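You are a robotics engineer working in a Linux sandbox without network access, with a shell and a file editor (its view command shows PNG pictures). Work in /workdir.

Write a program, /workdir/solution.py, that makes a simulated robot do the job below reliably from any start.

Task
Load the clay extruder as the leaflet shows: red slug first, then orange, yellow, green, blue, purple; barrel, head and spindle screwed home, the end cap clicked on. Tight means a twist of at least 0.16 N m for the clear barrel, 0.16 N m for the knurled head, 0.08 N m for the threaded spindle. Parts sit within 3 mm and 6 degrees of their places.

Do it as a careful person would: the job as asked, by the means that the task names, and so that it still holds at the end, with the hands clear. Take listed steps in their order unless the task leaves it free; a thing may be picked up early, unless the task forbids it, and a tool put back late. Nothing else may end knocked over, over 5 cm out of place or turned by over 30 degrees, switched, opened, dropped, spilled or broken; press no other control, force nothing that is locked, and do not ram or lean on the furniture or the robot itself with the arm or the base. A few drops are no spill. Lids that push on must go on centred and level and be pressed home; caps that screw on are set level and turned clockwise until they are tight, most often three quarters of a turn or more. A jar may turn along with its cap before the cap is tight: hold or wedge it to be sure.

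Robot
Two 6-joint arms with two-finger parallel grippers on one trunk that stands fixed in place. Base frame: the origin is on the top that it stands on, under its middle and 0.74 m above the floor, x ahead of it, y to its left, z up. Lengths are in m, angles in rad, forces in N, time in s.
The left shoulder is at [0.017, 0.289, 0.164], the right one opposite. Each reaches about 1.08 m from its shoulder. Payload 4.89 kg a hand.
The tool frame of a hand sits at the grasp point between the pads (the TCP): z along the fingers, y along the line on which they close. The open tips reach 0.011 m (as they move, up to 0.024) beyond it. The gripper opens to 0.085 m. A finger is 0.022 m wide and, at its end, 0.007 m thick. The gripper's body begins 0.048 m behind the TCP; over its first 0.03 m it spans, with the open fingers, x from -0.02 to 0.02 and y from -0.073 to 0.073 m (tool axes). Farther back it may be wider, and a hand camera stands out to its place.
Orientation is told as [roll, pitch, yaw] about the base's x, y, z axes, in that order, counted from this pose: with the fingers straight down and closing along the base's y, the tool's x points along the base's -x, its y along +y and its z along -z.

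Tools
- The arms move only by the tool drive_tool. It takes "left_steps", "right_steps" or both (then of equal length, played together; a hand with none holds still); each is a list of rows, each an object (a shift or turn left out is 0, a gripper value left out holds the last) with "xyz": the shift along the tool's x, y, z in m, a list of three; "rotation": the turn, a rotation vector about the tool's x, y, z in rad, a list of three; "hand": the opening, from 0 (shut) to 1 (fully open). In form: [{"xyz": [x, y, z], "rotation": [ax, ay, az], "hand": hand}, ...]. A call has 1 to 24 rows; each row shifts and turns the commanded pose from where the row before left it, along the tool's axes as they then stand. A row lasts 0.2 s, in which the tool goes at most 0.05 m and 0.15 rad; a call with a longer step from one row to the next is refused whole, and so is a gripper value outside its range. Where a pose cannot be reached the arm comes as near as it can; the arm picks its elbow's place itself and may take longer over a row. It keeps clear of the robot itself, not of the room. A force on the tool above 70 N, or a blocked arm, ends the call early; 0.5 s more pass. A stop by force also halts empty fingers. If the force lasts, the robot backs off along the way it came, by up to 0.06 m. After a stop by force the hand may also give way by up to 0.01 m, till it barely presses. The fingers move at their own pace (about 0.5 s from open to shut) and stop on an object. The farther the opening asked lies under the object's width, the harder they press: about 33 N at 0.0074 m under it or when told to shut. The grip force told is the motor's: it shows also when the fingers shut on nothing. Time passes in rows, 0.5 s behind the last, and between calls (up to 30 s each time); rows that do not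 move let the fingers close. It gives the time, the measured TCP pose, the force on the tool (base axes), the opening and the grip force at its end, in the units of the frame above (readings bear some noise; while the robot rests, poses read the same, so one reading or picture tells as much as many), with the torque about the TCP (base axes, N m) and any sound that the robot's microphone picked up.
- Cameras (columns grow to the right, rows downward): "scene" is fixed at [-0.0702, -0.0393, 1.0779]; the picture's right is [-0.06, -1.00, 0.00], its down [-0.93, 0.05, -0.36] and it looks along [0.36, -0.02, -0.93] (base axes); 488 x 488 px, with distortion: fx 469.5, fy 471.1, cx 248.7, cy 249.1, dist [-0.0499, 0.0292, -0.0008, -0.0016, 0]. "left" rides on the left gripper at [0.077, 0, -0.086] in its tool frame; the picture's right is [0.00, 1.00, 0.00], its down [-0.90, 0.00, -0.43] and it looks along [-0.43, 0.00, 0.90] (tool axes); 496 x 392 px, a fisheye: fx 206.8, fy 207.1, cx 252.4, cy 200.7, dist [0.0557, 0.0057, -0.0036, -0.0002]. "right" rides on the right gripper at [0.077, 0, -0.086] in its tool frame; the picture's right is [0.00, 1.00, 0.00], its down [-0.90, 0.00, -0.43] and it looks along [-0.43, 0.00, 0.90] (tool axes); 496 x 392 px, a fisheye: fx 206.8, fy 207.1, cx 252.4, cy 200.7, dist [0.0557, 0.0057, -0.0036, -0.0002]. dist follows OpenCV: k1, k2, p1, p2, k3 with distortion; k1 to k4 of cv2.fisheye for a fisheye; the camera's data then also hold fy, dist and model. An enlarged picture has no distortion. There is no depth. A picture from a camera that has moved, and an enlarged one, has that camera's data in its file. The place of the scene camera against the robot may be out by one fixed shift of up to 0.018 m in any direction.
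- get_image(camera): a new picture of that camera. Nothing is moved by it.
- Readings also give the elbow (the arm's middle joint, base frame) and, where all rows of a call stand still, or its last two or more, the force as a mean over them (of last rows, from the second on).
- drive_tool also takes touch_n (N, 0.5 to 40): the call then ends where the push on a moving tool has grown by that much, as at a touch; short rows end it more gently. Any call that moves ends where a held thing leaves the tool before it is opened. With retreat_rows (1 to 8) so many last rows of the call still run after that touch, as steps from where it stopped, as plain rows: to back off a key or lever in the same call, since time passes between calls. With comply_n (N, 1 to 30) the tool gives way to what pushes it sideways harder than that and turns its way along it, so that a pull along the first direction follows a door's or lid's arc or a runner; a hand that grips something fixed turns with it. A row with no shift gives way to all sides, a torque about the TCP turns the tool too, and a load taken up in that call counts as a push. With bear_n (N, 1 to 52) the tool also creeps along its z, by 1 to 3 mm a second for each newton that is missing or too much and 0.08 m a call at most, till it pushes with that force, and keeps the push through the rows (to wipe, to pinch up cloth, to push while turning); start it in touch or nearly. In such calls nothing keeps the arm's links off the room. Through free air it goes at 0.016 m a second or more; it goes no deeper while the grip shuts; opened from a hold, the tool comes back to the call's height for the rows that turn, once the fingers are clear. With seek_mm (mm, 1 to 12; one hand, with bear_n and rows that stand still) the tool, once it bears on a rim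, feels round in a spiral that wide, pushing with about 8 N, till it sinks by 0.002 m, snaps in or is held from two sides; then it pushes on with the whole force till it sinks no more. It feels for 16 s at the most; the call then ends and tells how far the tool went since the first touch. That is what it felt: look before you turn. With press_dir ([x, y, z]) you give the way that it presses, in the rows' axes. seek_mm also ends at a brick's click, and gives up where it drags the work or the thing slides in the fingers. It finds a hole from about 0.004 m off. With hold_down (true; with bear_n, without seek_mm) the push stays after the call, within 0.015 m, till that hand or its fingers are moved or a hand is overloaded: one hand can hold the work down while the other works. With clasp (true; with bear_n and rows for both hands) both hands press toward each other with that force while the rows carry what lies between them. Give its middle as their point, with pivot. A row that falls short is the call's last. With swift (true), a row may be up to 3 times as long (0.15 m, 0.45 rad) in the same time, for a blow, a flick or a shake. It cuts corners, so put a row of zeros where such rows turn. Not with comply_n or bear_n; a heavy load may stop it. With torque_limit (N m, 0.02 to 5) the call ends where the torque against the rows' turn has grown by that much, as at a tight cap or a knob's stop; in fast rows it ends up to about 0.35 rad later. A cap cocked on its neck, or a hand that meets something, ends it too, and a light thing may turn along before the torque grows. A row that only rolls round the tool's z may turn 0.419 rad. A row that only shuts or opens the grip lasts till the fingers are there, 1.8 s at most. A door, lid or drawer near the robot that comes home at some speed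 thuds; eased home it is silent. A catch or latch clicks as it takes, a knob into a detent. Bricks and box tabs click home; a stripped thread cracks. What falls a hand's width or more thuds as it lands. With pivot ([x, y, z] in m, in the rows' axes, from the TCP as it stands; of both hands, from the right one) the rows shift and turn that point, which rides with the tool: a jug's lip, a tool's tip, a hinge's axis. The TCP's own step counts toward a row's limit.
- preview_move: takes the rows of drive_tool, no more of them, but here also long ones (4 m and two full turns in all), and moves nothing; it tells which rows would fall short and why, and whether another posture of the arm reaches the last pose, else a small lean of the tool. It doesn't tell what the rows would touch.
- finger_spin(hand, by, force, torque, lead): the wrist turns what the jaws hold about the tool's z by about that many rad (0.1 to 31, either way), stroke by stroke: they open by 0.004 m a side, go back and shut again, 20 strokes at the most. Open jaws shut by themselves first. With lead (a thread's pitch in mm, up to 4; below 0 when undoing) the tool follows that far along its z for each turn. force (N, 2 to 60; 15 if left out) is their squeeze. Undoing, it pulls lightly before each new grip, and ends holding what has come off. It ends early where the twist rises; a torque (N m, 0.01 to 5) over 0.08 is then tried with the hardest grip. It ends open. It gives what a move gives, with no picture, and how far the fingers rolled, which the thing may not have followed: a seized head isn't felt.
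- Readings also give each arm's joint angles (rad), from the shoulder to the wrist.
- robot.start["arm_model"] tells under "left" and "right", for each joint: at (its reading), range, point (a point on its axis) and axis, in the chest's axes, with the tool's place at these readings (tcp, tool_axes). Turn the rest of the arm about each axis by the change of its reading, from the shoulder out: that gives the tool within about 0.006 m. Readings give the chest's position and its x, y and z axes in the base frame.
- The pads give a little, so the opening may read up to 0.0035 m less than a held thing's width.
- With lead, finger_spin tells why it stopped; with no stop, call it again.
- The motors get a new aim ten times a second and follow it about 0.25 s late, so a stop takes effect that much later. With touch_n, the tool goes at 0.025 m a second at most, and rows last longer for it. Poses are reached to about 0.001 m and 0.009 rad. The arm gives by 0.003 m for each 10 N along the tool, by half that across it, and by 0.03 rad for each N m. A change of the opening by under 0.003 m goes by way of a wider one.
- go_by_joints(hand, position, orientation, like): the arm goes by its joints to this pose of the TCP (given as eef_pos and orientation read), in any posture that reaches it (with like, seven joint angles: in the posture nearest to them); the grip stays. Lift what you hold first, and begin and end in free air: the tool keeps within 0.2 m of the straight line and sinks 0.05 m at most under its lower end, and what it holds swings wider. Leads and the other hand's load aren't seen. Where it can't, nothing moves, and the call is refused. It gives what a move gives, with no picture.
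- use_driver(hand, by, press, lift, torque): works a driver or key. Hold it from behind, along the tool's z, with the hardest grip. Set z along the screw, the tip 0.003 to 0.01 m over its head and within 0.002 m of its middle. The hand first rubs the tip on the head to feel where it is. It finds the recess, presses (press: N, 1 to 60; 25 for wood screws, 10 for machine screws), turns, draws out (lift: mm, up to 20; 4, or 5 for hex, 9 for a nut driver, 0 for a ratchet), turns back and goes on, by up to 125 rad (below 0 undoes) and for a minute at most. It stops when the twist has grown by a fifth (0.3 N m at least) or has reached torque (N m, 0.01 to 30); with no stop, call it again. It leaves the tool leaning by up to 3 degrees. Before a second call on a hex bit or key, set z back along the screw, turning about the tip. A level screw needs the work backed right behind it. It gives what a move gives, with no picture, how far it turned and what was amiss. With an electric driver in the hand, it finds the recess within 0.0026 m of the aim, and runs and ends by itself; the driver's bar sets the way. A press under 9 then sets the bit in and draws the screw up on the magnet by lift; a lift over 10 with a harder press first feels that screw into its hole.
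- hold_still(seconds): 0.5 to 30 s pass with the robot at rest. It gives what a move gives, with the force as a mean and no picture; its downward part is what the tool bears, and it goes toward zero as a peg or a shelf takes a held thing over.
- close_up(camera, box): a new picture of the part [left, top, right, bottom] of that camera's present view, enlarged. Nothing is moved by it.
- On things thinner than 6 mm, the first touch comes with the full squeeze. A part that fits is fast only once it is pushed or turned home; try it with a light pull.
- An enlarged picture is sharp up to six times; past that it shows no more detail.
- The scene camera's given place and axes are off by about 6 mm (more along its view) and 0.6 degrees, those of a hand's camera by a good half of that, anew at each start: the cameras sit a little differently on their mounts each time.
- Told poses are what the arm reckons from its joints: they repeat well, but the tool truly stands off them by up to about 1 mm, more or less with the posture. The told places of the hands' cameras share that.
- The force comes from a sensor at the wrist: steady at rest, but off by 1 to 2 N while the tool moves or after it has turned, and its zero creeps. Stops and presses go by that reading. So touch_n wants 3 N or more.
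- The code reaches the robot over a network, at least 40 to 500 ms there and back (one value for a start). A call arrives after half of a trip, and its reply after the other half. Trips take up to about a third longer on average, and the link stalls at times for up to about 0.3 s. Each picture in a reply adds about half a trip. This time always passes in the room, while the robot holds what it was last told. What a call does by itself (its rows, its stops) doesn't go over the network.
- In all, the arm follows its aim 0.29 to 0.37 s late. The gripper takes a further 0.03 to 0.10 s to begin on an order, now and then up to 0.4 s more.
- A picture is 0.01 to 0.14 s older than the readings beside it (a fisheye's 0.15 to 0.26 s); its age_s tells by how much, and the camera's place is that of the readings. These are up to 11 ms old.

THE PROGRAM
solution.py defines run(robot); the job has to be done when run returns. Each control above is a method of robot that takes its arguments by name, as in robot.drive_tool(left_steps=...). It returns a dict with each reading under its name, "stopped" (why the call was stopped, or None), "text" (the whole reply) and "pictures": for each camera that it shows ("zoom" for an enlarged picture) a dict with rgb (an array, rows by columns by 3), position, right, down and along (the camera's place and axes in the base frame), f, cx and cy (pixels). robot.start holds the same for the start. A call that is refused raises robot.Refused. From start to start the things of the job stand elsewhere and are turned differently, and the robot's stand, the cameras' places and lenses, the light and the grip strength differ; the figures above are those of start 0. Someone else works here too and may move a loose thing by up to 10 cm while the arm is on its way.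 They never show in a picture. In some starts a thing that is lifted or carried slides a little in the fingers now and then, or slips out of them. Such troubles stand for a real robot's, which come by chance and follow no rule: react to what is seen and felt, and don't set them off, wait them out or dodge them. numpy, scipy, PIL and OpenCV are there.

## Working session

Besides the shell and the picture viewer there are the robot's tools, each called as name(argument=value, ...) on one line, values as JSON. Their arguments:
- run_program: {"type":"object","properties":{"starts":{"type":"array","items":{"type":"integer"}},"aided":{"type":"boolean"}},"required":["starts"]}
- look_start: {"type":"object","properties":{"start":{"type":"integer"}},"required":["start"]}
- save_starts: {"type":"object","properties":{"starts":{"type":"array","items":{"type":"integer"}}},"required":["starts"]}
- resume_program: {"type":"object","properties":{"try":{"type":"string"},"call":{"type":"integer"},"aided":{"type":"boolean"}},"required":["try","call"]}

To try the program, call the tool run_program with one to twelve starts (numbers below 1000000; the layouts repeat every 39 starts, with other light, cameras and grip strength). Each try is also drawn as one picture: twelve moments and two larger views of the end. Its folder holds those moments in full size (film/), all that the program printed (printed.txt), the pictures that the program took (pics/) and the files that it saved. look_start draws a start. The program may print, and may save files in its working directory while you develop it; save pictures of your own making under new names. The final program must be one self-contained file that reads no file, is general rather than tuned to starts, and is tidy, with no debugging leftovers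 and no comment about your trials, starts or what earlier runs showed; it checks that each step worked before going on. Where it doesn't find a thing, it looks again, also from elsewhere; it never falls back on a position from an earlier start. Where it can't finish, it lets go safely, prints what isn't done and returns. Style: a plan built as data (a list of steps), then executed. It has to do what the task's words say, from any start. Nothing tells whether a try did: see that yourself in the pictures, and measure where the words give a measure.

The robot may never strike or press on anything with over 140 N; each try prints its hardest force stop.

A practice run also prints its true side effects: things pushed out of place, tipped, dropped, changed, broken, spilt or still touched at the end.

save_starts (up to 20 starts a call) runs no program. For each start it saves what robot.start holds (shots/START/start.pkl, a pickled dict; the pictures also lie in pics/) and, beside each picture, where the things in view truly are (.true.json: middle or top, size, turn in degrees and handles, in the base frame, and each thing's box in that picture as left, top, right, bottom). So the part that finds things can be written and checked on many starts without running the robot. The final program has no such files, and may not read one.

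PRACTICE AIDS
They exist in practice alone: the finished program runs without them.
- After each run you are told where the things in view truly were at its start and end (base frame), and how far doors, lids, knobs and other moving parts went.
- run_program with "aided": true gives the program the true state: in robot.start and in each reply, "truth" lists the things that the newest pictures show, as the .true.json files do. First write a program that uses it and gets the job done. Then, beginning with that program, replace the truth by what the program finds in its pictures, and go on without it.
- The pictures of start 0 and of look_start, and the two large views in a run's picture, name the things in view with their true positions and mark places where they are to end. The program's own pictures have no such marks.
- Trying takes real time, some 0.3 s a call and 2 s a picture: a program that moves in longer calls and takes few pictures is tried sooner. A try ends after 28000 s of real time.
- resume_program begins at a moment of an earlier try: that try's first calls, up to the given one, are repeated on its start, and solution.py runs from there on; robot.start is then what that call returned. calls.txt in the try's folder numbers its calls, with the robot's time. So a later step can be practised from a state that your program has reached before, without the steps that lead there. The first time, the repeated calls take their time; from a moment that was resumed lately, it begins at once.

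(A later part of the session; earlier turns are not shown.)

```bash
cd /workdir && cat src/k2.py src/k4.py
```

```text
def camera_axes(picture):
    return np.array([picture[way] for way in ('right', 'down', 'along')])


class View:
    """An enlarged picture of a hand camera, with its pose corrected for how the camera sits on its mount."""

    def __init__(self, picture, told, mount, cast):
        red, green, blue = np.moveaxis(np.log(cv2.GaussianBlur(np.float32(picture['rgb']), (0, 0), 1.0) + 15), -1, 0)
        self.tones = np.dstack([(red + green + blue) / 3, red - green, blue - green]) - cast
        self.focal, self.middle = picture['f'], np.array([picture['cx'], picture['cy']])
        self.told = told
        self.correct(mount)

    def correct(self, mount):
        self.position = self.told[0] + mount[:3] @ self.told[1]
        self.axes = turn(mount[3:]).T @ self.told[1]

    def project(self, points):
        seen = (points - self.position) @ self.axes.T
        return self.middle + self.focal * seen[..., :2] / np.maximum(seen[..., 2:], 1e-3)

    def rays(self, pixels):
        flat = (pixels - self.middle) / self.focal
        return unit(np.concatenate([flat, np.ones(flat.shape[:-1] + (1,))], -1) @ self.axes)

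    def sample(self, image, points):
        """The image's values where these points (rows by columns) appear; NaN outside the picture."""
        pixels = self.project(points).astype(np.float32)
        return cv2.remap(image, pixels, None, cv2.INTER_LINEAR, borderValue=(np.nan,) * 4)


class Eye:
    """The camera on an arm's hand."""

    def __init__(self, arm):
        self.arm, self.mount, self.cast = arm, np.zeros(6), np.zeros(3, np.float32)
        self.lens = arm.robot.get_image(camera=arm.hand)['pictures'][arm.hand]
        self.axes_in_tool = camera_axes(self.lens) @ arm.pose[1]

    def shoot(self, target, span):
        """An enlarged picture of what lies within `span` of the target."""
        self.arm.call('hold_still', seconds=0.5)
        place, axes = self.arm.pose
        seen = self.axes_in_tool @ ((target - place) @ axes - CAMERA_IN_TOOL)
        angle = np.arctan2(np.hypot(*seen[:2]), seen[2])
        bent = angle * (1 + self.lens['dist'][0] * angle ** 2)
        middle = np.array([self.lens['cx'], self.lens['cy']]) + self.lens['f'] * bent * unit(seen[:2] + 1e-9)
        half = int(np.clip(self.lens['f'] * np.arctan(span / np.linalg.norm(seen)), 30, 150))
        column, row = np.clip(middle, half, np.array(self.lens['rgb'].shape[1::-1]) - half).astype(int).tolist()
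        box = [column - half, row - half, column + half, row + half]
        picture = self.arm.robot.close_up(camera=self.arm.hand, box=box)['pictures']['zoom']
        ways = camera_axes(picture)
        return View(picture, (place + ways.T @ self.axes_in_tool @ CAMERA_IN_TOOL, ways), self.mount, self.cast)

    def aim(self, target, distance, slant=0.0, yaw=None, ignore=(), shun=(), along=0 * UP):
        """Takes the camera to where it has a free view of the target, about `slant` off the vertical.

        It looks from another side than the views to `shun`, and as nearly `along` an axis as it can.
        """
        arm = self.arm
        slants = [-0.9, -0.65, -0.4, -0.2, 0.0, 0.2, 0.4] + [0.65, 0.9] * bool(along.any())
        yaws, slants, offs, farther = grid(YAWS, slants, [0.0, 0.2, 0.4], [1, 1.4])
        axes, sight = tool_axes(yaws, offs - slants), tool_axes(yaws, -slants)[..., 2]
        cameras = target - distance * farther[:, None] * sight
        places = cameras - axes @ CAMERA_IN_TOOL
        q = arm.chain.inverse(places, axes)
        spare = arm.clearance(q)
        way = target - np.linspace(0.02, distance, 14)[:, None] * sight[:, None]
        upper_arm = arm.chain.spheres(q, arm.load)[0]
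        free = np.minimum(arm.room.distance(way, ('table', 'unseen', 'other things', *ignore)).min(1),
                          gap_between(np.insert(way, 3, 0.0, -1), upper_arm) - 0.08 * distance)
        cost = 2 * np.abs(np.abs(slants) - slant) + 0.5 * np.abs(offs - slants) + farther
        cost += 100 * np.clip(0.014 - free, 0, None) - 6 * np.abs(sight @ along)
        if yaw is not None:
            cost += 1 - np.cos(yaws - yaw)
        for view in shun:
            cost += 10 * np.clip(0.35 - np.linalg.norm(unit(target - view.position) - sight, axis=1), 0, None)
        goals = [(places[i], axes[i]) for _, i in arm.ranked(places, axes, cost, spare)]
        arm.travel(*goals[arm.choose(goals, 'get a view')])


SURVEY_SPOTS = np.array([[0.42, -0.42, 0], [0.24, -0.44, 0], [0.12, -0.18, 0], [0.41, -0.09, 0], [0.41, 0.22, 0],
                         [0.13, 0.16, 0]])
SURVEY_ANGLES = ((0.0, 0.0), (0.4, 1.6), (0.4, -1.6))
SOCKET_TOP = 0.062


class Bench:
    """What is known of the table: the fixtures, the loose parts and where the camera sits."""

    def __init__(self, arm, eye):
        self.arm, self.eye, self.solids = arm, eye, arm.room.solids
        self.poses, self.sure, self.overview, self.angles = {}, set(), [], cycle(SURVEY_ANGLES)
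        self.socket, self.stand_yaw, self.holes, self.edge = None, 0.0, [], -np.inf
        self.solids['unseen'] = self.unseen

    def unseen(self, points):
        """The room that a tall part may take up while its place is not known."""
        barred = np.maximum(points[..., 2] - 0.125, -post_distance(points, self.arm.chain.base, 0.27, 1.0))
        return np.ones_like(barred) if {BARREL, SPINDLE} <= self.sure else barred

    def note(self, part, pose):
        """Enters a part. The table beyond the last part on the left is taken to hold other things."""
        self.poses[part], self.edge = pose, max(self.edge, pose.face[1] + 0.045)
        self.solids[part.name] = lambda points: part.distance(pose, points) - 0.001
        self.solids['other things'] = lambda points: corner_distance(self.edge - points[..., 1], points[..., 2] - 0.04)

    def forget(self, part):
        self.poses.pop(part, None)
        self.solids.pop(part.name, None)

    def clashes(self, part, pose):
        """The other parts that are noted in the same place."""
        return {other for other, where in self.poses.items()
                if other is not part and other.distance(where, part.middle(pose)) < -0.001}

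    def explore(self):
        self.solids['leaflet'] = lambda points: box_distance(points, [0.6, 0.0, 0.0], [0.22, 1.0, 0.27])
        self.solids['wall'] = lambda points: 0.63 - points[..., 0]
        self.survey()
        self.socket = self.find_fixtures()
        self.calibrate()
        self.find_fixtures()
        self.poses[SOCKET] = Pose(self.socket, UP)
        self.sure.add(SOCKET)

    def survey(self):
        """Takes wide views of the whole table, each time from another side, and evens out their colour cast."""
        slant, yaw = next(self.angles)
        overview = []
        for spot in SURVEY_SPOTS:
            with suppress(Trouble):
                self.eye.aim(spot, 0.42, slant, yaw)
                overview.append((self.eye.shoot(spot, 0.2), spot))
        if not overview:
            raise Trouble('no view of the table')
        tints = np.concatenate([view.tones[::4, ::4, 1:].reshape(-1, 2) for view, _ in overview])
        cast = np.float32([0, *(np.median(tints, 0) - COLOURS['wood'])])
        for view, _ in overview:
            view.tones -= cast
        self.overview, self.eye.cast = overview, self.eye.cast + cast

    def find_fixtures(self):
        """Finds the extruder's stand, the tile and the leaflet in the overview. Gives about where the socket is."""
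        step = 0.002
        level = np.dstack(np.meshgrid(np.arange(0.0, 0.7, step), np.arange(-0.6, 0.4, step), 0.004, indexing='ij'))
        other, light = [], []
        for view, _ in self.overview:
            wood = likeness(view, 'wood')
            other.append(view.sample(1 - wood, level))
            light.append(view.sample(np.float32(view.tones[..., 0] > np.median(view.tones[wood > 0.5, 0])), level))
        other, light = np.nan_to_num(np.fmin.reduce(other)), np.nan_to_num(np.fmax.reduce(light))

        def rectangle(layer, back, front, side, yaws):
            around = [(back - 0.015, back, -side, side), (front, front + 0.015, -side, side),
                      (back, front, -side - 0.015, -side), (back, front, side, side + 0.015)]
            return find_shape(layer, step, [(back, front, -side, side)], around, yaws)

        few = np.radians(np.arange(-20, 21))
        stand = rectangle(other * (1 - light) * (level[..., 0] > 0.11), -0.039, 0.056, 0.06, few)
        tile = rectangle(other * light, -0.0575, 0.0575, 0.085, np.radians(np.arange(-90, 90, 3)))
        leaflet = find_shape(other, step, [(0.0, 0.04, -0.21, 0.21)],
                             [(-0.025, 0.0, -0.25, 0.25), (0.0, 0.03, -0.26, -0.22), (0.0, 0.03, 0.22, 0.26)], few)
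        if min(stand.score, leaflet.score) < 0.35:
            raise Trouble('the stand or the leaflet was not found')
        self.stand_yaw = stand.yaw
        foot, back = level[leaflet.cell], turn(UP * leaflet.yaw)[:, 0]
        self.solids['leaflet'] = lambda points: np.maximum(
            box_distance(points, foot + 0.1 * back, [0.105, 0.22, 0.27], leaflet.yaw),
            (points - foot) @ (0.45 * UP - 0.893 * back) - np.clip(0.15 * points[..., 2], 0.002, 0.01))
        self.solids['wall'] = lambda points: foot[0] + 0.19 - points[..., 0]
        if tile.score > 0.35:
            self.solids['tile'] = lambda points: box_distance(
                points, level[tile.cell] * [1, 1, 0], [0.0595, 0.087, 0.0055], tile.yaw)
        self.solids['plate'] = lambda points: box_distance(
            self.on_stand(points), [0.0085, 0, 0], [0.0495, 0.062, 0.0075])
        self.solids['stand'] = lambda points: np.minimum(
            box_distance(self.on_stand(points), [0.0105, 0, 0], [0.037, 0.023, 0.051]),
            post_distance(points, self.socket, 0.015, SOCKET_TOP))
        return np.r_[level[stand.cell][:2], SOCKET_TOP]

    def on_stand(self, points):
        return (points - self.socket * [1, 1, 0]) @ turn(UP * self.stand_yaw)

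    def ground(self, point):
        """The height of what a thing at this place stands on."""
        return max([0.0] + [top for name, top in (('tile', 0.006), ('plate', 0.008))
                            if name in self.solids and self.solids[name](point * [1, 1, 0]) < 0.003])

    @contextmanager
    def foreseeing(self, top):
        """For planning: the room as it will be once the stack on the stand is this high."""
        self.solids['stack'] = lambda points: post_distance(points, self.socket, 0.026, top)
        try:
            yield
        finally:
            del self.solids['stack']

    def calibrate(self):
        """Looks at the socket from several sides, which tells both where it is and how the camera sits."""
        views, pixels = [], []
        for distance, slant, yaw in ((0.28, 0.0, 0.0), (0.15, 0.4, 0.0), (0.15, 0.0, 1.6), (0.28, 0.4, 1.6),
                                     (0.15, 0.4, -1.6), (0.15, 0.0, -1.6)):
            self.eye.aim(self.socket, distance, slant, yaw, ignore=['stand'])
            view = self.eye.shoot(self.socket, 0.035)
            _, pose = search(view, SOCKET, self.socket, 0.015, [UP], whole=False)[0]
            pose, fit = refine(SOCKET, pose, [view], [0.002, 0.002, 0.004, 0.001], whole=False)
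            if fit[0, FACE] > 0.4:
                views.append(view)
                pixels.append(view.project(pose.face))
        if len(views) < 4:
            raise Trouble('the socket was not found')
        spread = np.repeat([0.003, 0.006, 0.01], [3, 3, 2])

        def misfit(x):
            socket, off = self.socket + np.r_[x[6:] * spread[6:], 0], []
            for view, pixel in zip(views, pixels):
                view.correct(x[:6] * spread[:6])
                off.append((view.project(socket) - pixel) / view.focal * np.linalg.norm(socket - view.position))
            return np.r_[np.ravel(off) / 0.00025, x]

        found = least_squares(misfit, np.zeros(8), loss='soft_l1', f_scale=2).x * spread
        self.eye.mount, self.socket = found[:6], self.socket + np.r_[found[6:], 0]
        for view, _ in self.overview:
            view.correct(self.eye.mount)
```

```bash
cd /workdir && cat src/k3.py src/kp.py
```

```text
def likeness(view, colour):
    """How well each pixel has this colour, from 0 to 1."""
    tint, wanted = view.tones[..., 1:], np.array(COLOURS[colour])
    strength = np.clip(tint @ wanted / (wanted @ wanted + 1e-6), 0.75, 1.7)
    off = np.linalg.norm(tint - strength[..., None] * wanted, axis=-1) / (0.1 + 0.08 * np.linalg.norm(wanted))
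    return np.float32(1 / (1 + off ** 4))


def edge_tones(view, part):
    """The tones in which the part's outline stands out. A bevelled part is told by its colour alone."""
    if not part.bevel:
        return view.tones * np.float32([1.0, 1.3, 1.3])
    wanted, tint = np.array(COLOURS[part.colour]), view.tones[..., 1:]
    return np.float32(np.dstack([0.05 * view.tones[..., 0], 1.5 * np.minimum(tint @ wanted / (wanted @ wanted), 0.7),
                                 0.5 * tint @ (unit(wanted)[::-1] * [1, -1])]))


def across(axis):
    first = unit(np.cross(axis, [1.0, 0.0, 0.0] if abs(axis[0]) < 0.8 else [0.0, 1.0, 0.0]))
    return np.array([first, np.cross(axis, first)])


def rim(pose, radius, height, count):
    angles = np.linspace(0, 2 * np.pi, count, endpoint=False)
    outward = np.stack([np.cos(angles), np.sin(angles)], 1) @ across(pose.axis)
    return pose.face + height * pose.axis + radius * outward, outward


def outline(part, pose, camera, whole=True):
    """The part's edges that show from the camera: points, tangents and kinds (FACE, BORE, SIDE).

    Of a bevelled part only the silhouette counts; unless `whole`, only the top face does.
    """
    found = []
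    for radius, low, high in part.body if whole else part.body[:1]:
        for height, way in ((high - part.bevel, 1), (low + part.bevel, -1))[:1 + whole]:
            points, outward = rim(pose, radius, height, 48)
            sight = unit(camera - points)
            end, side = way * (sight @ pose.axis) > 0, (sight * outward).sum(1) > 0
            shows = end ^ side if part.bevel and whole else end | side
            kind = FACE if part.bevel or (radius == part.radius and way * unit(camera - pose.face) @ pose.axis > 0.3) \
                else SIDE
            found.append((points[shows], np.cross(pose.axis, outward[shows]), kind))
        sight = camera - pose.face - (low + high) / 2 * pose.axis
        aside = np.linalg.norm(np.cross(pose.axis, sight))
        count = int(7 * min((high - low) / radius, 4) * aside / np.linalg.norm(sight))
        for way in (1, -1) if whole and count else ():
            heights = np.linspace(low, high, count + 2)[1:-1, None]
            points = pose.face + heights * pose.axis + way * radius * np.cross(pose.axis, sight) / aside
            found.append((points, np.tile(pose.axis, (count, 1)), FACE if part.bevel else SIDE))
    for bore, end in zip(part.bores, (pose, part.flipped(pose))):
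        if bore and not part.bevel and unit(camera - end.face) @ end.axis > 0.3:
            points, outward = rim(end, bore, 0.0, 36)
            found.append((points, np.cross(end.axis, outward), BORE))
    points, tangents, kinds = zip(*found)
    points, kinds = np.vstack(points), np.repeat(kinds, [len(each) for each in points])
    free = (part.distance(pose, points + 0.002 * unit(camera - points)) > -0.0002 - part.bevel) | part.slender
    return points[free], np.vstack(tangents)[free], kinds[free]


def edge_field(tones, step):
    """Per pixel, the direction of the edge there as a doubled angle, about 1 long on a clear edge."""
    tones = np.nan_to_num(cv2.GaussianBlur(tones, (0, 0), 0.8), nan=np.inf, posinf=np.inf)
    with np.errstate(invalid='ignore'):
        down, right = np.gradient(tones, axis=(0, 1))
        xx, yy, xy = (right * right).sum(2), (down * down).sum(2), (right * down).sum(2)
        field = np.dstack([xx - yy, 2 * xy]) / (xx + yy + step ** 2)[..., None]
    return np.nan_to_num(field, posinf=0, neginf=0).astype(np.float32)


def slide(image, kernel):
    return cv2.filter2D(image, -1, np.float32(kernel), borderType=cv2.BORDER_CONSTANT)


def search(view, part, near, reach, axes, whole=True):
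    """Slides the part's outline over the view, level with `near`, for each axis. Gives (score, pose) for each."""
    step = 0.0007 if not (whole and part.slender) else 0.001
    half = int((reach + 0.008 + (0.7 * part.extent if whole and part.slender else 1.3 * part.radius)) / step)
    rows, columns = np.mgrid[-half:half + 1, -half:half + 1]
    level = near + step * np.dstack([columns, rows, 0 * rows])
    field = edge_field(view.sample(edge_tones(view, part), level), 0.035)
    paint = np.nan_to_num(view.sample(likeness(view, part.colour), level))
    camera = view.position if whole else near + 0.4 * UP

    def flatten(points):
        sight = points - camera
        return (camera + sight * (near[2] - camera[2]) / sight[:, 2:] - near)[:, :2] / step

    found = []
    for axis in axes:
        pose = part.resting(near, axis)
        points, tangents, kinds = outline(part, pose, camera, whole)
        pixels = flatten(points)
        along = unit(flatten(points + 1e-4 * tangents) - pixels)
        size = int(np.abs(pixels).max()) + 7
        pixels = np.round(pixels + size).astype(int)
        normal = np.stack([along[:, 1] ** 2 - along[:, 0] ** 2, -2 * along[:, 0] * along[:, 1]], 1)
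        weight = np.where(kinds == SIDE, 0.6, 1.0)[:, None]
        edges = np.zeros((2 * size + 1, 2 * size + 1, 2), np.float32)
        np.add.at(edges, (pixels[:, 1], pixels[:, 0]), normal * weight / weight.sum())
        patch = np.zeros(edges.shape[:2], np.uint8)
        stands = axis[2] > 0.99
        sections = [(part.radius, 0.0, 0.0)] if not whole or (part.metal and stands) else part.body
        for radius, *heights in sections:
            ends = np.vstack([rim(pose, radius, end - part.bevel * np.sign(end + 1e-6), 24)[0] for end in heights])
            cv2.fillConvexPoly(patch, cv2.convexHull(np.round(flatten(ends) + size).astype(int)), 1)
        border = cv2.dilate(patch, np.ones((11, 11))) - cv2.dilate(patch, np.ones((3, 3)))
        if (kinds == BORE).any():
            cv2.fillConvexPoly(patch, cv2.convexHull(pixels[kinds == BORE]), 0)
        inside, outside = (slide(paint, mask / mask.sum()) for mask in (patch, border))
        lines = slide(field[..., 0], edges[..., 0]) + slide(field[..., 1], edges[..., 1])
        if part.colour != 'grey':
            score = 0.5 * (lines * inside + inside - outside)
        elif stands or not part.slender:
            score = lines * (0.4 + 0.6 * np.maximum(inside, 0.65 * (part.metal and not stands)))
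        else:
            score = (lines + 0.6 * inside) * (1 - outside) ** 2
        score[np.maximum(np.abs(rows), np.abs(columns)) * step > reach] = 0
        for _ in range(1 if whole else 3):
            row, column = np.unravel_index(score.argmax(), score.shape)
            found.append((float(score[row, column]), Pose(pose.face + level[row, column] - near, axis)))
            cv2.circle(score, (int(column), int(row)), int(part.radius / step), 0, -1)
    return found


def meeting_point(views, points):
    """Where the lines of sight to these points, one for each view, come nearest to one another."""
    sights = unit(np.array([point - view.position for view, point in zip(views, points)]))
    flat = np.eye(3) - sights[:, :, None] * sights[:, None]
    return np.linalg.solve(flat.sum(0) + 1e-4 * np.eye(3), np.einsum('nij,nj->i', flat, points) + 1e-4 * points[0])


def match(part, views, near, axes, reach, slack, whole=True):
    """The pose, with about one of these axes, that fits the views best, and how well it does (0 to 1)."""
    found = [search(view, part, near, reach, axes, whole)[:len(axes)] for view in views]
    scores, results = np.mean([[score for score, _ in each] for each in found], 0), []
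    for i in np.argsort(-scores)[:4]:
        pose = Pose(meeting_point(views, np.array([each[i][1].face for each in found])), axes[i])
        pose, fits = refine(part, pose, views, slack, whole)
        score = scores[i]
        if len(axes) > 1:
            score = max(score, np.mean([search(view, part, part.standing(pose), 0.002, [pose.axis])[0][0]
                                        for view in views]))
        fit = score if whole and part.slender else np.nanmean(fits[:, :3 if pose.tilt > 2 * LEVEL else 2])
        results.append((float(np.sqrt(max(score * fit, 0))), pose))
    return max(results, key=lambda each: each[0])


def measure(part, views, near, propped):
    """The part's pose from close views, with how well it fits them. It may stand or lie, and lean if `propped`."""
    slack = [0.003, 0.003, 0.004]
    ways_up = [part] if part.reversible or part.slender else [part, part._replace(bores=part.bores[::-1])]
    found = [match(each, views, near, [UP], 0.02, [*slack, 0.15 if propped else 0.03], not part.slender)
             for each in ways_up]
    if not any(quality > (0.8 if part.bevel else 0.68) and pose.tilt < LEVEL for quality, pose in found):
        for axes in [LYING] if part.slender else [LYING[::2], LEANING]:
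            quality, pose = match(part, views, near, axes, 0.04 if part.slender else 0.02, [*slack, 0.15])
            found.append((quality - 0.15 * (pose.tilt < 1.2 and not propped), pose))
    return max(found, key=lambda each: each[0])


def righted(part, pose, view):
    """The pose or its mirror image, by which of the part's two bores a slanting view of one end shows."""
    near = pose if (view.position - pose.face) @ pose.axis > 0 else part.flipped(pose)
    face, foot = (refine(Part('bore', 'grey', ((bore, 0.0, 0.0),)), near, [view], [0.001] * 4, False)[1][0, FACE]
                  if bore else 0.45 for bore in part.bores)
    return part.flipped(near) if foot > face else near


def find_edges(view, tones, points, tangents, band):
    """For each point of an outline: the strongest edge within `band` of it, its normal and how clear it is."""
    pixels = view.project(points)
    along = unit(view.project(points + 1e-4 * tangents) - pixels)
    normals = along[:, ::-1] * [1, -1]
    scale = view.focal / np.linalg.norm(points.mean(0) - view.position)
    offsets = np.linspace(-1, 1, 41) * (band + 0.0002) * scale
    strips = [pixels[:, None] + offsets[:, None] * normals[:, None] + aside * 0.0003 * scale * along[:, None]
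              for aside in (-1, 0, 1)]
    strip = np.mean([cv2.remap(tones, np.float32(each), None, cv2.INTER_LINEAR, borderValue=(np.nan,) * 4)
                     for each in strips], 0)
    lag = int(np.clip(round(0.0002 * scale / (offsets[1] - offsets[0])), 1, 8))
    change = np.nan_to_num(np.linalg.norm(strip[:, 2 * lag:] - strip[:, :-2 * lag], axis=2))
    offsets, each = offsets[lag:-lag], np.arange(len(points))
    best = np.clip((change * (1 - 0.4 * (offsets / offsets[-1]) ** 2)).argmax(1), 1, len(offsets) - 2)
    before, peak, after = (change[each, best + i] for i in (-1, 0, 1))
    finer = np.clip(0.5 * (after - before) / np.maximum(2 * peak - before - after, 1e-6), -1, 1)
    clear = peak ** 2 / (peak ** 2 + 0.08 ** 2) * (peak > 1.3 * np.median(change, axis=1))
    return pixels + (offsets[best] + finer * (offsets[1] - offsets[0]))[:, None] * normals, normals / scale, clear


def refine(part, pose, views, slack, whole=True, bands=(0.002, 0.001, 0.0007)):
    """Fits the part's outline to the views' edges. `slack` is how far the pose may be off in x, y, z and tilt.

    Gives the pose and, per view, the share of its face, bore and side edges that were found where they belong.
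    """
    first, sideways, images = pose, across(pose.axis), [edge_tones(view, part) for view in views]
    spread = np.r_[slack, slack[-1], 0.0002, np.full(2 * len(views), 0.0003 * (len(views) > 1))]
    guess = np.zeros(len(spread))

    def gaps(x, pairs):
        x = x * spread
        swing = turn(x[3:5] @ sideways)
        for view, astray, (points, outward, _, edges, normals, _) in zip(views, x[6:].reshape(-1, 2), pairs):
            moved = (points + x[5] * outward) @ swing.T + first.face + x[:3] + astray @ view.axes[:2]
            yield ((view.project(moved) - edges) * normals).sum(1)

    def misfit(x, pairs):
        off = np.concatenate(list(gaps(x, pairs))) / 0.00015
        weight = np.concatenate([pair[5] * np.where(pair[2] == SIDE, 0.3, 1.0) for pair in pairs])
        return np.r_[np.sign(off) * np.sqrt(0.2 * weight * np.log1p(off ** 2)), x]

    for band in bands:
        pairs, swing = [], turn(guess[3:5] * spread[3:5] @ sideways)
        for view, tones, astray in zip(views, images, (guess * spread)[6:].reshape(-1, 2)):
            points, tangents, kinds = outline(part, pose, view.position, whole)
            outward = np.cross(tangents, pose.axis) * (kinds == FACE)[:, None]
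            pairs.append(((points - pose.face) @ swing, outward @ swing, kinds,
                          *find_edges(view, tones, points + astray @ view.axes[:2], tangents, band)))
        guess = least_squares(misfit, guess, args=(pairs,), method='lm').x
        pose = Pose(first.face + guess[:3] * spread[:3], turn(guess[3:5] * spread[3:5] @ sideways) @ first.axis)
    fits = [(np.abs(gap) < 0.0004) * pair[5] for gap, pair in zip(gaps(guess, pairs), pairs)]
    return pose, np.array([[fit[pair[2] == kind].mean() if kind in pair[2] else np.nan for kind in (FACE, BORE, SIDE)]
                           for fit, pair in zip(fits, pairs)])


class Shape(NamedTuple):
    score: float
    cell: tuple
    yaw: float


def find_shape(layer, step, inside, outside, yaws):
    """The best place and yaw in a map for a shape: 1 within the `inside` boxes and 0 within the `outside` ones."""
    size = int(max(np.abs(box).max() for box in inside + outside) * 1.2 / step) + 4
    offsets = step * np.moveaxis(np.mgrid[-size:size + 1, -size:size + 1], 0, -1)
    found = []
    for yaw in yaws:
        local = offsets @ turn(UP * yaw)[:2, :2]
        masks = [np.any([((local >= box[0::2]) & (local <= box[1::2])).all(-1) for box in boxes], 0)
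                 for boxes in (inside, outside)]
        score = cv2.filter2D(layer, -1, np.float32(masks[0] / masks[0].sum() - masks[1] / masks[1].sum()))
        cell = np.unravel_index(score.argmax(), score.shape)
        found.append(Shape(float(score[cell]), cell, yaw))
    return max(found)


FACE, BORE, SIDE = range(3)
LEVEL = np.radians(9)
LYING = -tool_axes(*grid(np.radians(np.arange(0, 360, 5)), [1.57]))[..., 2]
LEANING = -tool_axes(*grid(YAWS[::2], [0.4, 0.7, 1.1]))[..., 2]
COLOURS = {'grey': (0.0, 0.0), 'wood': (0.15, -0.26), 'brass': (0.22, -0.86), 'red': (0.9, -0.02),
           'orange': (0.58, -0.55), 'yellow': (0.15, -0.98), 'green': (-0.52, -0.32), 'teal': (-0.7, 0.04),
           'blue': (-0.3, 0.51), 'purple': (0.36, 0.63)}


class Pose(NamedTuple):
    """Where a round part is: the middle of its top face, and its axis from foot to top."""
    face: np.ndarray
    axis: np.ndarray

    @property
    def tilt(self):
        return float(np.arccos(np.clip(self.axis[2], -1, 1)))


class Part(NamedTuple):
    """A round part, as sections (radius, from, to), with the radii of the `bores` in its face and in its foot.

    Heights count from the top face of the first section, which is the one that is gripped, `grip` deep.
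    """
    name: str
    colour: str
    body: tuple
    bores: tuple = (0.0, 0.0)
    grip: float = 0.006
    metal: bool = False
    bevel: float = 0.0

    @property
    def radius(self):
        return self.body[0][0]

    @property
    def height(self):
        return -min(low for _, low, _ in self.body)

    @property
    def top(self):
        return max(high for _, _, high in self.body)

    @property
    def gape(self):
        """The opening with which the fingers go round it."""
        return 2 * self.radius + 0.016

    @property
    def slender(self):
        return self.height > 0.05

    @property
    def reversible(self):
        return self.bores[0] == self.bores[1] and not self.slender

    @property
    def extent(self):
        return float(np.hypot(self.height, self.radius))

    def drop(self, axis):
        """How far its lowest point lies under the middle of its face."""
        rise = axis[..., 2]
        flat = np.sqrt(np.maximum(1 - rise ** 2, 0))
        return np.max([radius * flat - np.minimum(low * rise, high * rise) for radius, low, high in self.body], 0)

    def resting(self, near, axis):
        """The pose with this axis that rests on the same ground as an upright one with its face at `near`."""
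        return Pose(near + [*(axis[:2] * self.height / 2), self.drop(axis) - self.height], axis)

    def standing(self, pose):
        """Where its face would be if it stood upright on the same ground."""
        return 2 * pose.face - self.resting(pose.face, pose.axis).face

    def flipped(self, pose):
        return Pose(pose.face - self.height * pose.axis, -pose.axis)

    def readings(self, pose):
        """The pose, and its mirror image where a lying part may as well be taken by its other end."""
        return [pose, self.flipped(pose)] if self.reversible and pose.axis[2] < 0.35 else [pose]

    def middle(self, pose):
        return pose.face - pose.axis * self.height / 2

    def distance(self, pose, points):
        up = (points - pose.face) @ pose.axis
        out = np.sqrt(np.maximum(((points - pose.face) ** 2).sum(-1) - up ** 2, 0))
        return np.min([corner_distance(out - radius, np.maximum(up - high, low - up))
                       for radius, low, high in self.body], 0)


def slug(colour):
    return Part(colour + ' slug', colour, ((0.0105, -0.012, 0.0),), bevel=0.0015)


SOCKET = Part('socket', 'grey', ((0.015, -0.012, 0.0),), (0.0115, 0.0), metal=True)
DIE = Part('die', 'brass', ((0.0108, -0.011, 0.0),), (0.00485, 0.00485), 0.0065, metal=True)
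RING = Part('seal ring', 'grey', ((0.01425, -0.008, 0.0),), (0.01125, 0.01125), 0.0055)
BARREL = Part('barrel', 'grey', ((0.014, -0.011, 0.0), (0.0118, -0.087, -0.011), (0.019, -0.111, -0.087)),
              (0.01125, 0.0), 0.028, metal=True)
SLUGS = [slug(colour) for colour in ('red', 'orange', 'yellow', 'green', 'blue', 'purple')]
PISTON = Part('piston', 'grey', ((0.0109, -0.015, 0.0), (0.011, -0.0087, -0.0063)), grip=0.005)
HEAD = Part('head', 'grey', ((0.01875, -0.022, 0.0),), (0.0045, 0.015), 0.017, metal=True)
SPINDLE = Part('spindle', 'grey', ((0.011, -0.01, 0.0), (0.004, 0.0, 0.021), (0.004, -0.082, -0.01)), grip=0.011,
               metal=True)
WHEEL = Part('hand wheel', 'grey', ((0.027, -0.012, 0.0),), (0.00475, 0.00475), 0.008)
CAP = Part('end cap', 'teal', ((0.009, -0.015, 0.0),), (0.0, 0.0044), 0.01, bevel=0.002)
PARTS = [DIE, RING, BARREL, *SLUGS, PISTON, HEAD, SPINDLE, WHEEL, CAP]
```

```bash
cd /workdir && cat src/k5.py
```

```text
SUPPORTS = ('table', 'tile', 'plate')
FITS, DOUBTFUL = 0.6, 0.47
BEARS = 0.0025
BLOCK_FLOOR, BLOCK_TOP = 0.006, 0.036


class Finder:
    """Finds the loose parts: roughly in wide views, then exactly from close by."""

    def __init__(self, bench):
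        self.bench, self.eye = bench, bench.eye

    def sightings(self, part, views, axes=(UP,)):
        """Where the part may be in these wide views, as (score, pose, view)."""
        height = part.height + BLOCK_FLOOR * (part is SPINDLE and len(axes) == 1)
        return [(score, pose, view) for view, spot in views
                for score, pose in search(view, part, spot + height * UP, 0.21, axes, len(axes) > 1) if score > 0.35]

    def taken(self, part, pose, view):
        """Whether what shows there is the robot, the leaflet, the socket or another part."""
        if any(self.bench.solids[name](pose.face) < 0 for name in ('trunk', 'idle arm', 'leaflet')):
            return True
        ray = pose.face + np.linspace(-0.12, 0.12, 49)[:, None] * unit(view.position - pose.face)
        return any(other.distance(where, ray).min() < 0 for other, where in self.bench.poses.items()
                   if other is not part)

    def take_stock(self):
        """Notes every part still missing where the overview shows it, the clearest first."""
        missing = [part for part in PARTS if part not in self.bench.poses]
        found = [(*each, part) for part in missing for each in self.sightings(part, self.bench.overview)]
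        for _, pose, view, part in sorted(found, key=lambda each: -each[0]):
            if part not in self.bench.poses and not self.taken(part, pose, view):
                self.bench.note(part, pose)

    def leads(self, part):
        """Poses worth a close look: the last known one, then what ever wider looks turn up."""
        bench = self.bench

        def likeliest(views):
            for axes in ([UP], LYING[::3] if part.slender else np.vstack([LYING[:36:4], LEANING[1::6]])):
                found = self.sightings(part, views, axes)
                found = [(score - 0.3 * self.taken(part, pose, view), pose) for score, pose, view in found]
                for score, pose in sorted(found, key=lambda each: -each[0])[:4]:
                    if score > 0.4:
                        yield pose

        last = bench.poses.get(part)
        if last:
            yield last
            bench.sure.discard(part)
            spot = last.face * [1, 1, 0]
            self.eye.aim(spot, 0.36)
            yield from likeliest([(self.eye.shoot(spot, 0.17), spot)])
        for _ in SURVEY_ANGLES:
            bench.survey()
            yield from likeliest(bench.overview)

    def locate(self, part):
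        """The part's pose, freshly measured. A doubtful fit counts only if no look turns up a better one."""
        tried, best = [], (DOUBTFUL, None)
        for lead in self.leads(part):
            if any(np.linalg.norm(part.middle(lead) - each) < 0.012 for each in tried):
                continue
            with suppress(Trouble):
                quality, pose = self.examine(part, lead)
                tried.append(part.middle(lead))
                if quality > best[0] and not self.bench.clashes(part, pose) & self.bench.sure:
                    best = quality, pose
            if best[0] > FITS:
                break
        if best[1] is None:
            raise Trouble(f'the {part.name} was not found')
        return self.accept(part, best[1])

    def examine(self, part, lead):
        """Measures the part from two sides, and makes sure which end is which where that matters."""
        lies = part.slender and lead.tilt > 0.5
        target, span = (part.middle(lead), 0.09) if lies else (lead.face, 0.045)
        views = []
        for distance, slant in ((0.19, 0.0), (0.17, 0.5)):
            self.eye.aim(target, distance, slant, ignore=[part.name], shun=views)
            views.append(self.eye.shoot(target, span))
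        beside = self.bench.arm.room.distance(part.middle(lead), ['table', 'unseen', part.name])
        quality, pose = measure(part, views, part.standing(lead), beside < part.extent + 0.005 and not part.slender)
        sunk = self.bench.ground(pose.face) + part.drop(pose.axis) - pose.face[2]
        quality -= 0.15 * (sunk > 0.005 + 0.1 * part.height)
        if quality < DOUBTFUL or part.reversible or part.slender:
            return quality, pose
        if abs(pose.axis[2]) < 0.9:
            self.eye.aim(part.middle(pose), 0.16, 0.8, ignore=[part.name], along=pose.axis)
            views.append(self.eye.shoot(part.middle(pose), 0.04))
        return quality, righted(part, pose, views[-1])

    def accept(self, part, pose):
        """Notes a measured pose. One that about touches the ground, or stands plumb on it, is taken to do so."""
        bench, plumb = self.bench, np.copysign(UP, pose.axis[2])
        in_block = part is SPINDLE and pose.tilt < 2 * LEVEL
        height = part.drop(plumb) + (BLOCK_FLOOR if in_block else bench.ground(pose.face))
        if (in_block or pose.axis @ plumb > np.cos(LEVEL)) and abs(pose.face[2] - height) < 0.005:
            pose = Pose(np.r_[pose.face[:2], height], plumb)
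            if in_block:
                bench.holes = [pose.face - part.height * UP]
                bench.solids['block'] = lambda points: post_distance(points, bench.holes[0], 0.036, BLOCK_TOP)
        elif not part.slender:
            gap = min(pose.face[2] - part.drop(pose.axis) - [0.0, bench.ground(pose.face)], key=abs)
            if abs(gap) < 0.0035:
                pose = Pose(pose.face - gap * UP, pose.axis)
        bench.note(part, pose)
        bench.sure.add(part)
        for other in set(bench.poses) - bench.sure:
            if part in bench.clashes(other, bench.poses[other]):
                bench.forget(other)
        return pose

    def glance(self, part, pose):
        """One picture from where the camera is, of a part that should be about at this pose."""
        lies = pose.tilt > 0.5
        target, span = (part.middle(pose), part.extent / 2 + 0.024) if lies else (pose.face, part.radius + 0.018)
        return match(part, [self.eye.shoot(target, span)], part.standing(pose), [pose.axis], 0.008,
                     [0.002, 0.002, 0.0002, 0.002], lies or not part.slender)


class Grasp(NamedTuple):
    """A tool pose that pinches a part at `pose`. A `square` one takes it upright, straight from above and deep."""
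    cost: float
    place: np.ndarray
    axes: np.ndarray
    pose: Pose
    square: bool


class Hand:
    """Picks parts up, lowers them and sets them down."""

    LEANS = np.radians([-150, -135, -90, -75, -60, -45, -30, -20, -10, 0, 10, 20, 30, 45, 60, 75, 90, 135, 150])
    HOVER = 0.05

    def __init__(self, bench, finder):
        self.bench, self.finder, self.arm = bench, finder, bench.arm
        self.part, self.held, self.width = None, None, 0.0
        self.failed, self.doubted = [], -UP

    @property
    def carried(self):
        place, axes = self.arm.pose
        return Pose(place + axes @ self.held.face, axes @ self.held.axis)

    @property
    def lean(self):
        """The lean of the tool at which the held part is upright."""
        return float(np.arctan2(self.held.axis[0], -self.held.axis[2]))

    def grasps(self, part, pose):
        """The grasps that are clear of everything else, the best first. Those with the pads' edges come last."""
        yield from self.clear_grasps(part, pose, *grid(YAWS, self.LEANS, [0.0, 0.0015, 0.003], [0.0]))
        rolls = np.r_[YAWS, YAWS + 0.13]
        yield from self.clear_grasps(part, pose, *grid(rolls, self.LEANS, [0.0, 0.003], [-0.007, 0.007]))

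    def clear_grasps(self, part, pose, rolls, leans, backs, sides):
        """Tries the tool rolled and leant like this on the part, and drawn back or moved sideways by so much."""
        arm = self.arm
        aside = unit(np.cross(UP, pose.axis)) if pose.axis[:2].any() else np.array([0.0, 1.0, 0.0])
        axes = np.stack([np.cross(aside, pose.axis), aside, pose.axis], 1) @ tool_axes(rolls, leans)
        useful = (axes[:, 2, 2] < -0.55) & (np.abs(leans) < pose.tilt + 0.55)
        axes, leans, backs, sides = axes[useful], leans[useful], backs[useful], sides[useful]
        pinch = np.stack([np.clip(sides - 0.006 * np.sin(2 * leans), -0.008, 0.008), 0 * leans,
                          tip_reach(2 * part.radius) - 0.006 * np.sin(leans) ** 2 + backs], 1)
        depths = np.interp(np.abs(leans), np.radians([45, 90, 135]),
                           [part.grip, min(part.grip, part.height - 0.012), part.height - part.grip])
        places = pose.face - depths[:, None] * pose.axis - np.einsum('nij,nj->ni', axes, pinch)
        fingers, q = hand_spheres(part.gape), arm.chain.inverse(places, axes)
        tips = np.vstack([hand_spheres(2 * part.radius), fingers])
        centres = np.einsum('nij,kj->nki', axes, tips[:, :3]) + places[:, None]
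        above = (arm.room.distance(centres, set(self.bench.solids) - set(SUPPORTS)) - tips[:, 3]).min(1)
        spare = np.where(above > 0.0012, arm.clearance(q, fingers, (part.name, *SUPPORTS)), -1.0)
        cameras = places + axes @ (CAMERA_IN_TOOL - self.HOVER * UP)
        sight = pose.face + np.linspace(0.15, 0.8, 8)[:, None] * (cameras - pose.face)[:, None]
        hidden = np.clip(0.014 - arm.room.distance(sight, (part.name, *SUPPORTS)).min(1), 0, 0.014)
        square = (leans == 0) & (backs < 0.002) & (sides == 0) & (pose.tilt < 1e-3)
        camera_low = (leans < -1) & (leans > -2)
        cost = 2 * np.abs(leans) + ~square + (450 * backs) ** 2 + (sides != 0) + np.abs(axes[:, 2, 1])
        cost += 3 * camera_low + 50 * hidden
        cost += sum(np.abs(axes[..., 1] @ line) > 0.95 for other, line in self.failed if other is part)
        for cost, i in arm.ranked(places, axes, cost, spare):
            if self.can_leave(part, places[i], axes[i], self.HOVER * UP):
                yield Grasp(cost, places[i], axes[i], pose, square[i])

    def can_leave(self, part, place, axes, lift):
        """Whether the fingers, open round the part, can be both drawn back from this pose and lifted from it."""
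        ways = [self.arm.line((place, axes), (place + way, axes)) for way in (-self.HOVER * axes[:, 2], lift)]
        return self.arm.clearance(np.vstack(ways), hand_spheres(part.gape), [part.name]).min() > 0

    def approach(self, part):
        """Takes the open hand to just short of the best grasp, and gives that."""
        arm, found = self.arm, self.finder.locate(part)
        arm.grip(part.gape)
        options = sorted((grasp for pose in part.readings(found) for grasp in islice(self.grasps(part, pose), 6)),
                         key=lambda grasp: grasp.cost)
        goals = [(grasp.place - self.HOVER * grasp.axes[:, 2], grasp.axes) for grasp in options]
        best = arm.choose(goals, f'grip the {part.name}')
        self.failed.append((part, options[best].axes[:, 1]))
        arm.travel(*goals[best])
        return options[best]

    def pick(self, part):
        """Takes the part. Tells whether it is held squarely, fit to be put in its place.

        A last glance shows whether it has been moved; two measurements that agree outweigh that glance.
        """
        arm = self.arm
        _, place, axes, pose, square = self.approach(part)
        quality, seen = self.finder.glance(part, pose)
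        if quality < 0.35 or np.linalg.norm(seen.face - pose.face) > 0.004:
            if np.linalg.norm(pose.face - self.doubted) > 0.003:
                self.doubted = pose.face
                raise Trouble(f'the {part.name} is no longer where it was')
            seen = pose
        place = place + (seen.face - pose.face) * [1, 1, 0]
        pose = Pose(np.r_[seen.face[:2], pose.face[2]], pose.axis)
        arm.shift(place - (part.grip + part.top + 0.004) * axes[:, 2], stride=0.012, touch_n=8)
        arm.settle()
        if not arm.shift(place, stride=0.004, touch_n=6) and (place - arm.pose[0]) @ axes[:, 2] > 0.002:
            raise Trouble(f'the fingers met something on the way to the {part.name}')
        if not -0.0045 < arm.grip(0.0) - 2 * part.radius < 0.003:
            raise Trouble(f'the fingers missed the {part.name}')
        self.failed.pop()
        self.hold(part, pose)
        depth = tip_reach(arm.opening) - self.held.face[2]
        under_shelf = pose.face[2] < 0.04 and self.bench.solids['stand'](pose.face) < part.radius
        arm.shift(arm.aim[0] + self.HOVER * (-axes[:, 2] if under_shelf else UP), stride=0.012)
        self.feel()
        return square and depth > part.grip - 0.0025

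    def hold(self, part, pose):
        """Notes that the fingers have shut on the part at this pose. They centre it between them."""
        place, axes = self.arm.pose
        self.part, self.width = part, self.arm.opening
        self.held = Pose((pose.face - place) @ axes * [1, 0, 1], unit(pose.axis @ axes * [1, 0, 1]))
        self.bench.forget(part)
        points = np.vstack([rim(self.held, radius, height, 8)[0] for radius, low, high in part.body
                            for height in np.linspace(low, high, int((high - low) / 0.02) + 2)])
        self.arm.load = np.insert(points, 3, 0.0, 1)

    def feel(self):
        if self.arm.opening < self.width - 0.004:
            raise Trouble(f'the {self.part.name} slipped in the fingers')

    def lower(self, face, hole):
        """Lowers the held part until it bears, its face at about `face`. On the rim of a `hole` it feels its way in.

        Tells how much higher than that it stays.
        """
        arm = self.arm
        for _ in range(2):
            arm.shift(face - 0.009 * UP - arm.aim[1] @ self.held.face, stride=0.002, touch_n=5)
            self.feel()
            if self.carried.face[2] < face[2] + BEARS:
                break
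        else:
            if hole:
                arm.seek(force=10, reach_mm=4)
                self.feel()
        return self.carried.face[2] - face[2]

    def release(self, pose, way):
        """Leaves the part at this pose, and draws the open fingers back by this way."""
        part = self.part
        self.arm.grip(part.gape)
        self.part, self.held, self.arm.load = None, None, np.zeros((0, 4))
        self.bench.note(part, pose)
        self.arm.shift(self.arm.aim[0] + way, stride=0.012)

    def free_spots(self, part):
        """Places on the bare table where the part can be gripped straight from above, the handiest first."""
        bench, arm = self.bench, self.arm
        spots = np.stack(grid(np.arange(0.1, 0.47, 0.02), np.arange(-0.46, 0.3, 0.02), [0.0]), 1)
        rings = np.vstack([rim(Pose(0 * UP, UP), radius, 0.0, 12)[0] for radius in (0.012, 0.028, 0.045)])
        wood = np.fmax.reduce([view.sample(likeness(view, 'wood'), spots[:, None] + rings)
                               for view, _ in bench.overview])
        room = arm.room.distance(spots + 0.002 * UP, ['table'])
        spots = spots[(np.nan_to_num(wood).min(1) > 0.5) & (room > part.radius + 0.025)]
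        index, yaws = grid(np.arange(len(spots)), YAWS[::3])
        q = arm.chain.inverse(spots[index] + (part.height - part.grip + 0.024) * UP, tool_axes(yaws))
        with bench.foreseeing(0.265):
            clear = arm.clearance(q, hand_spheres(part.gape), SUPPORTS) > 0.006
        ease = np.minimum(np.bincount(index, clear), 5)
        cost = 4 * np.linalg.norm(spots - arm.aim[0] * [1, 1, 0], axis=1) - 0.3 * ease
        return [spots[i] for i in np.argsort(cost) if ease[i] >= 2]

    def set_down(self):
        """Stands the held part on a free spot of the table; the spindle goes back into its block.

        A part that is held by its foot is laid on its side, from where the next grasp can stand it up.
        """
        arm, part, in_block = self.arm, self.part, self.part is SPINDLE
        spots = np.reshape(self.bench.holes if in_block else self.free_spots(part)[:45:3], (-1, 3))
        over = (0.025 + BLOCK_TOP * in_block) * UP
        topples = 0.62 * np.arctan2(part.body[-1][0], part.height / 2)
        index, yaws, tilts = grid(np.arange(len(spots)), YAWS, np.linspace(0, topples, int(topples / 0.15) + 1))
        axes = tool_axes(yaws, self.lean - np.sign(self.lean) * (tilts + np.pi / 2 * (abs(self.lean) > 2)))
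        leaning = axes @ self.held.axis
        faces = spots[index] + leaning * [1, 1, 0] * part.height + part.drop(leaning)[:, None] * UP
        places, fingers = faces - axes @ self.held.face, hand_spheres(part.gape)
        lowest = (axes[:, 2] @ fingers[:, :3].T + places[:, 2:] - fingers[:, 3]).min(1)
        spare = np.where(lowest > 0.001, arm.clearance(arm.chain.inverse(places, axes), fingers, ['table']), -1.0)
        clear = [i for _, i in arm.ranked(places, axes, 0.03 * index + (8 if part.slender else 2) * tilts, spare)
                 if self.can_leave(part, places[i], axes[i], over)]
        i = clear[arm.choose([(places[i] + over, axes[i]) for i in clear], f'set the {part.name} down')]
        arm.travel(places[i] + over, axes[i])
        arm.settle()
        if self.lower(faces[i], in_block) > 0.022:
            raise Trouble(f'the {part.name} met something on its way down')
        self.release(Pose(spots[index[i]] + part.height * UP, UP), -self.HOVER * axes[i][:, 2])

    def fetch(self, part):
        """Takes the part squarely; one that can only be taken aslant is first stood where it can."""
        for _ in range(4):
            if self.pick(part):
                return
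            self.set_down()
        raise Trouble(f'the {part.name} could not be gripped squarely')

    def empty(self):
        """Sets down whatever is still held, or notes about where it fell, and takes the open hand clear."""
        arm, part = self.arm, self.part
        if part is None:
            arm.grip(max(arm.opening + 0.012, 0.037))
            if arm.clearance(arm.joints)[0] < 0.02:
                arm.shift(arm.aim[0] - self.HOVER * arm.aim[1][:, 2], stride=0.012, touch_n=8)
        elif arm.grip(0.0) > 0.004:
            self.width = arm.opening
            arm.shift(arm.aim[0] + self.HOVER * UP, stride=0.008)
            self.set_down()
        else:
            fall = np.linspace(self.carried.face * [1, 1, 0], self.carried.face - part.height * UP, 100)
            landing = fall[arm.room.distance(fall, ('unseen', 'other things')) < 0.001][-1]
            self.release(Pose(landing + part.height * UP, UP), self.HOVER * UP)

    def abandon(self):
        """The last resort: lowers what is held onto whatever lies under it, and lets go."""
        if self.part:
            self.lower(self.carried.face * [1, 1, 0], False)
            self.release(self.carried, self.HOVER * UP)
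```

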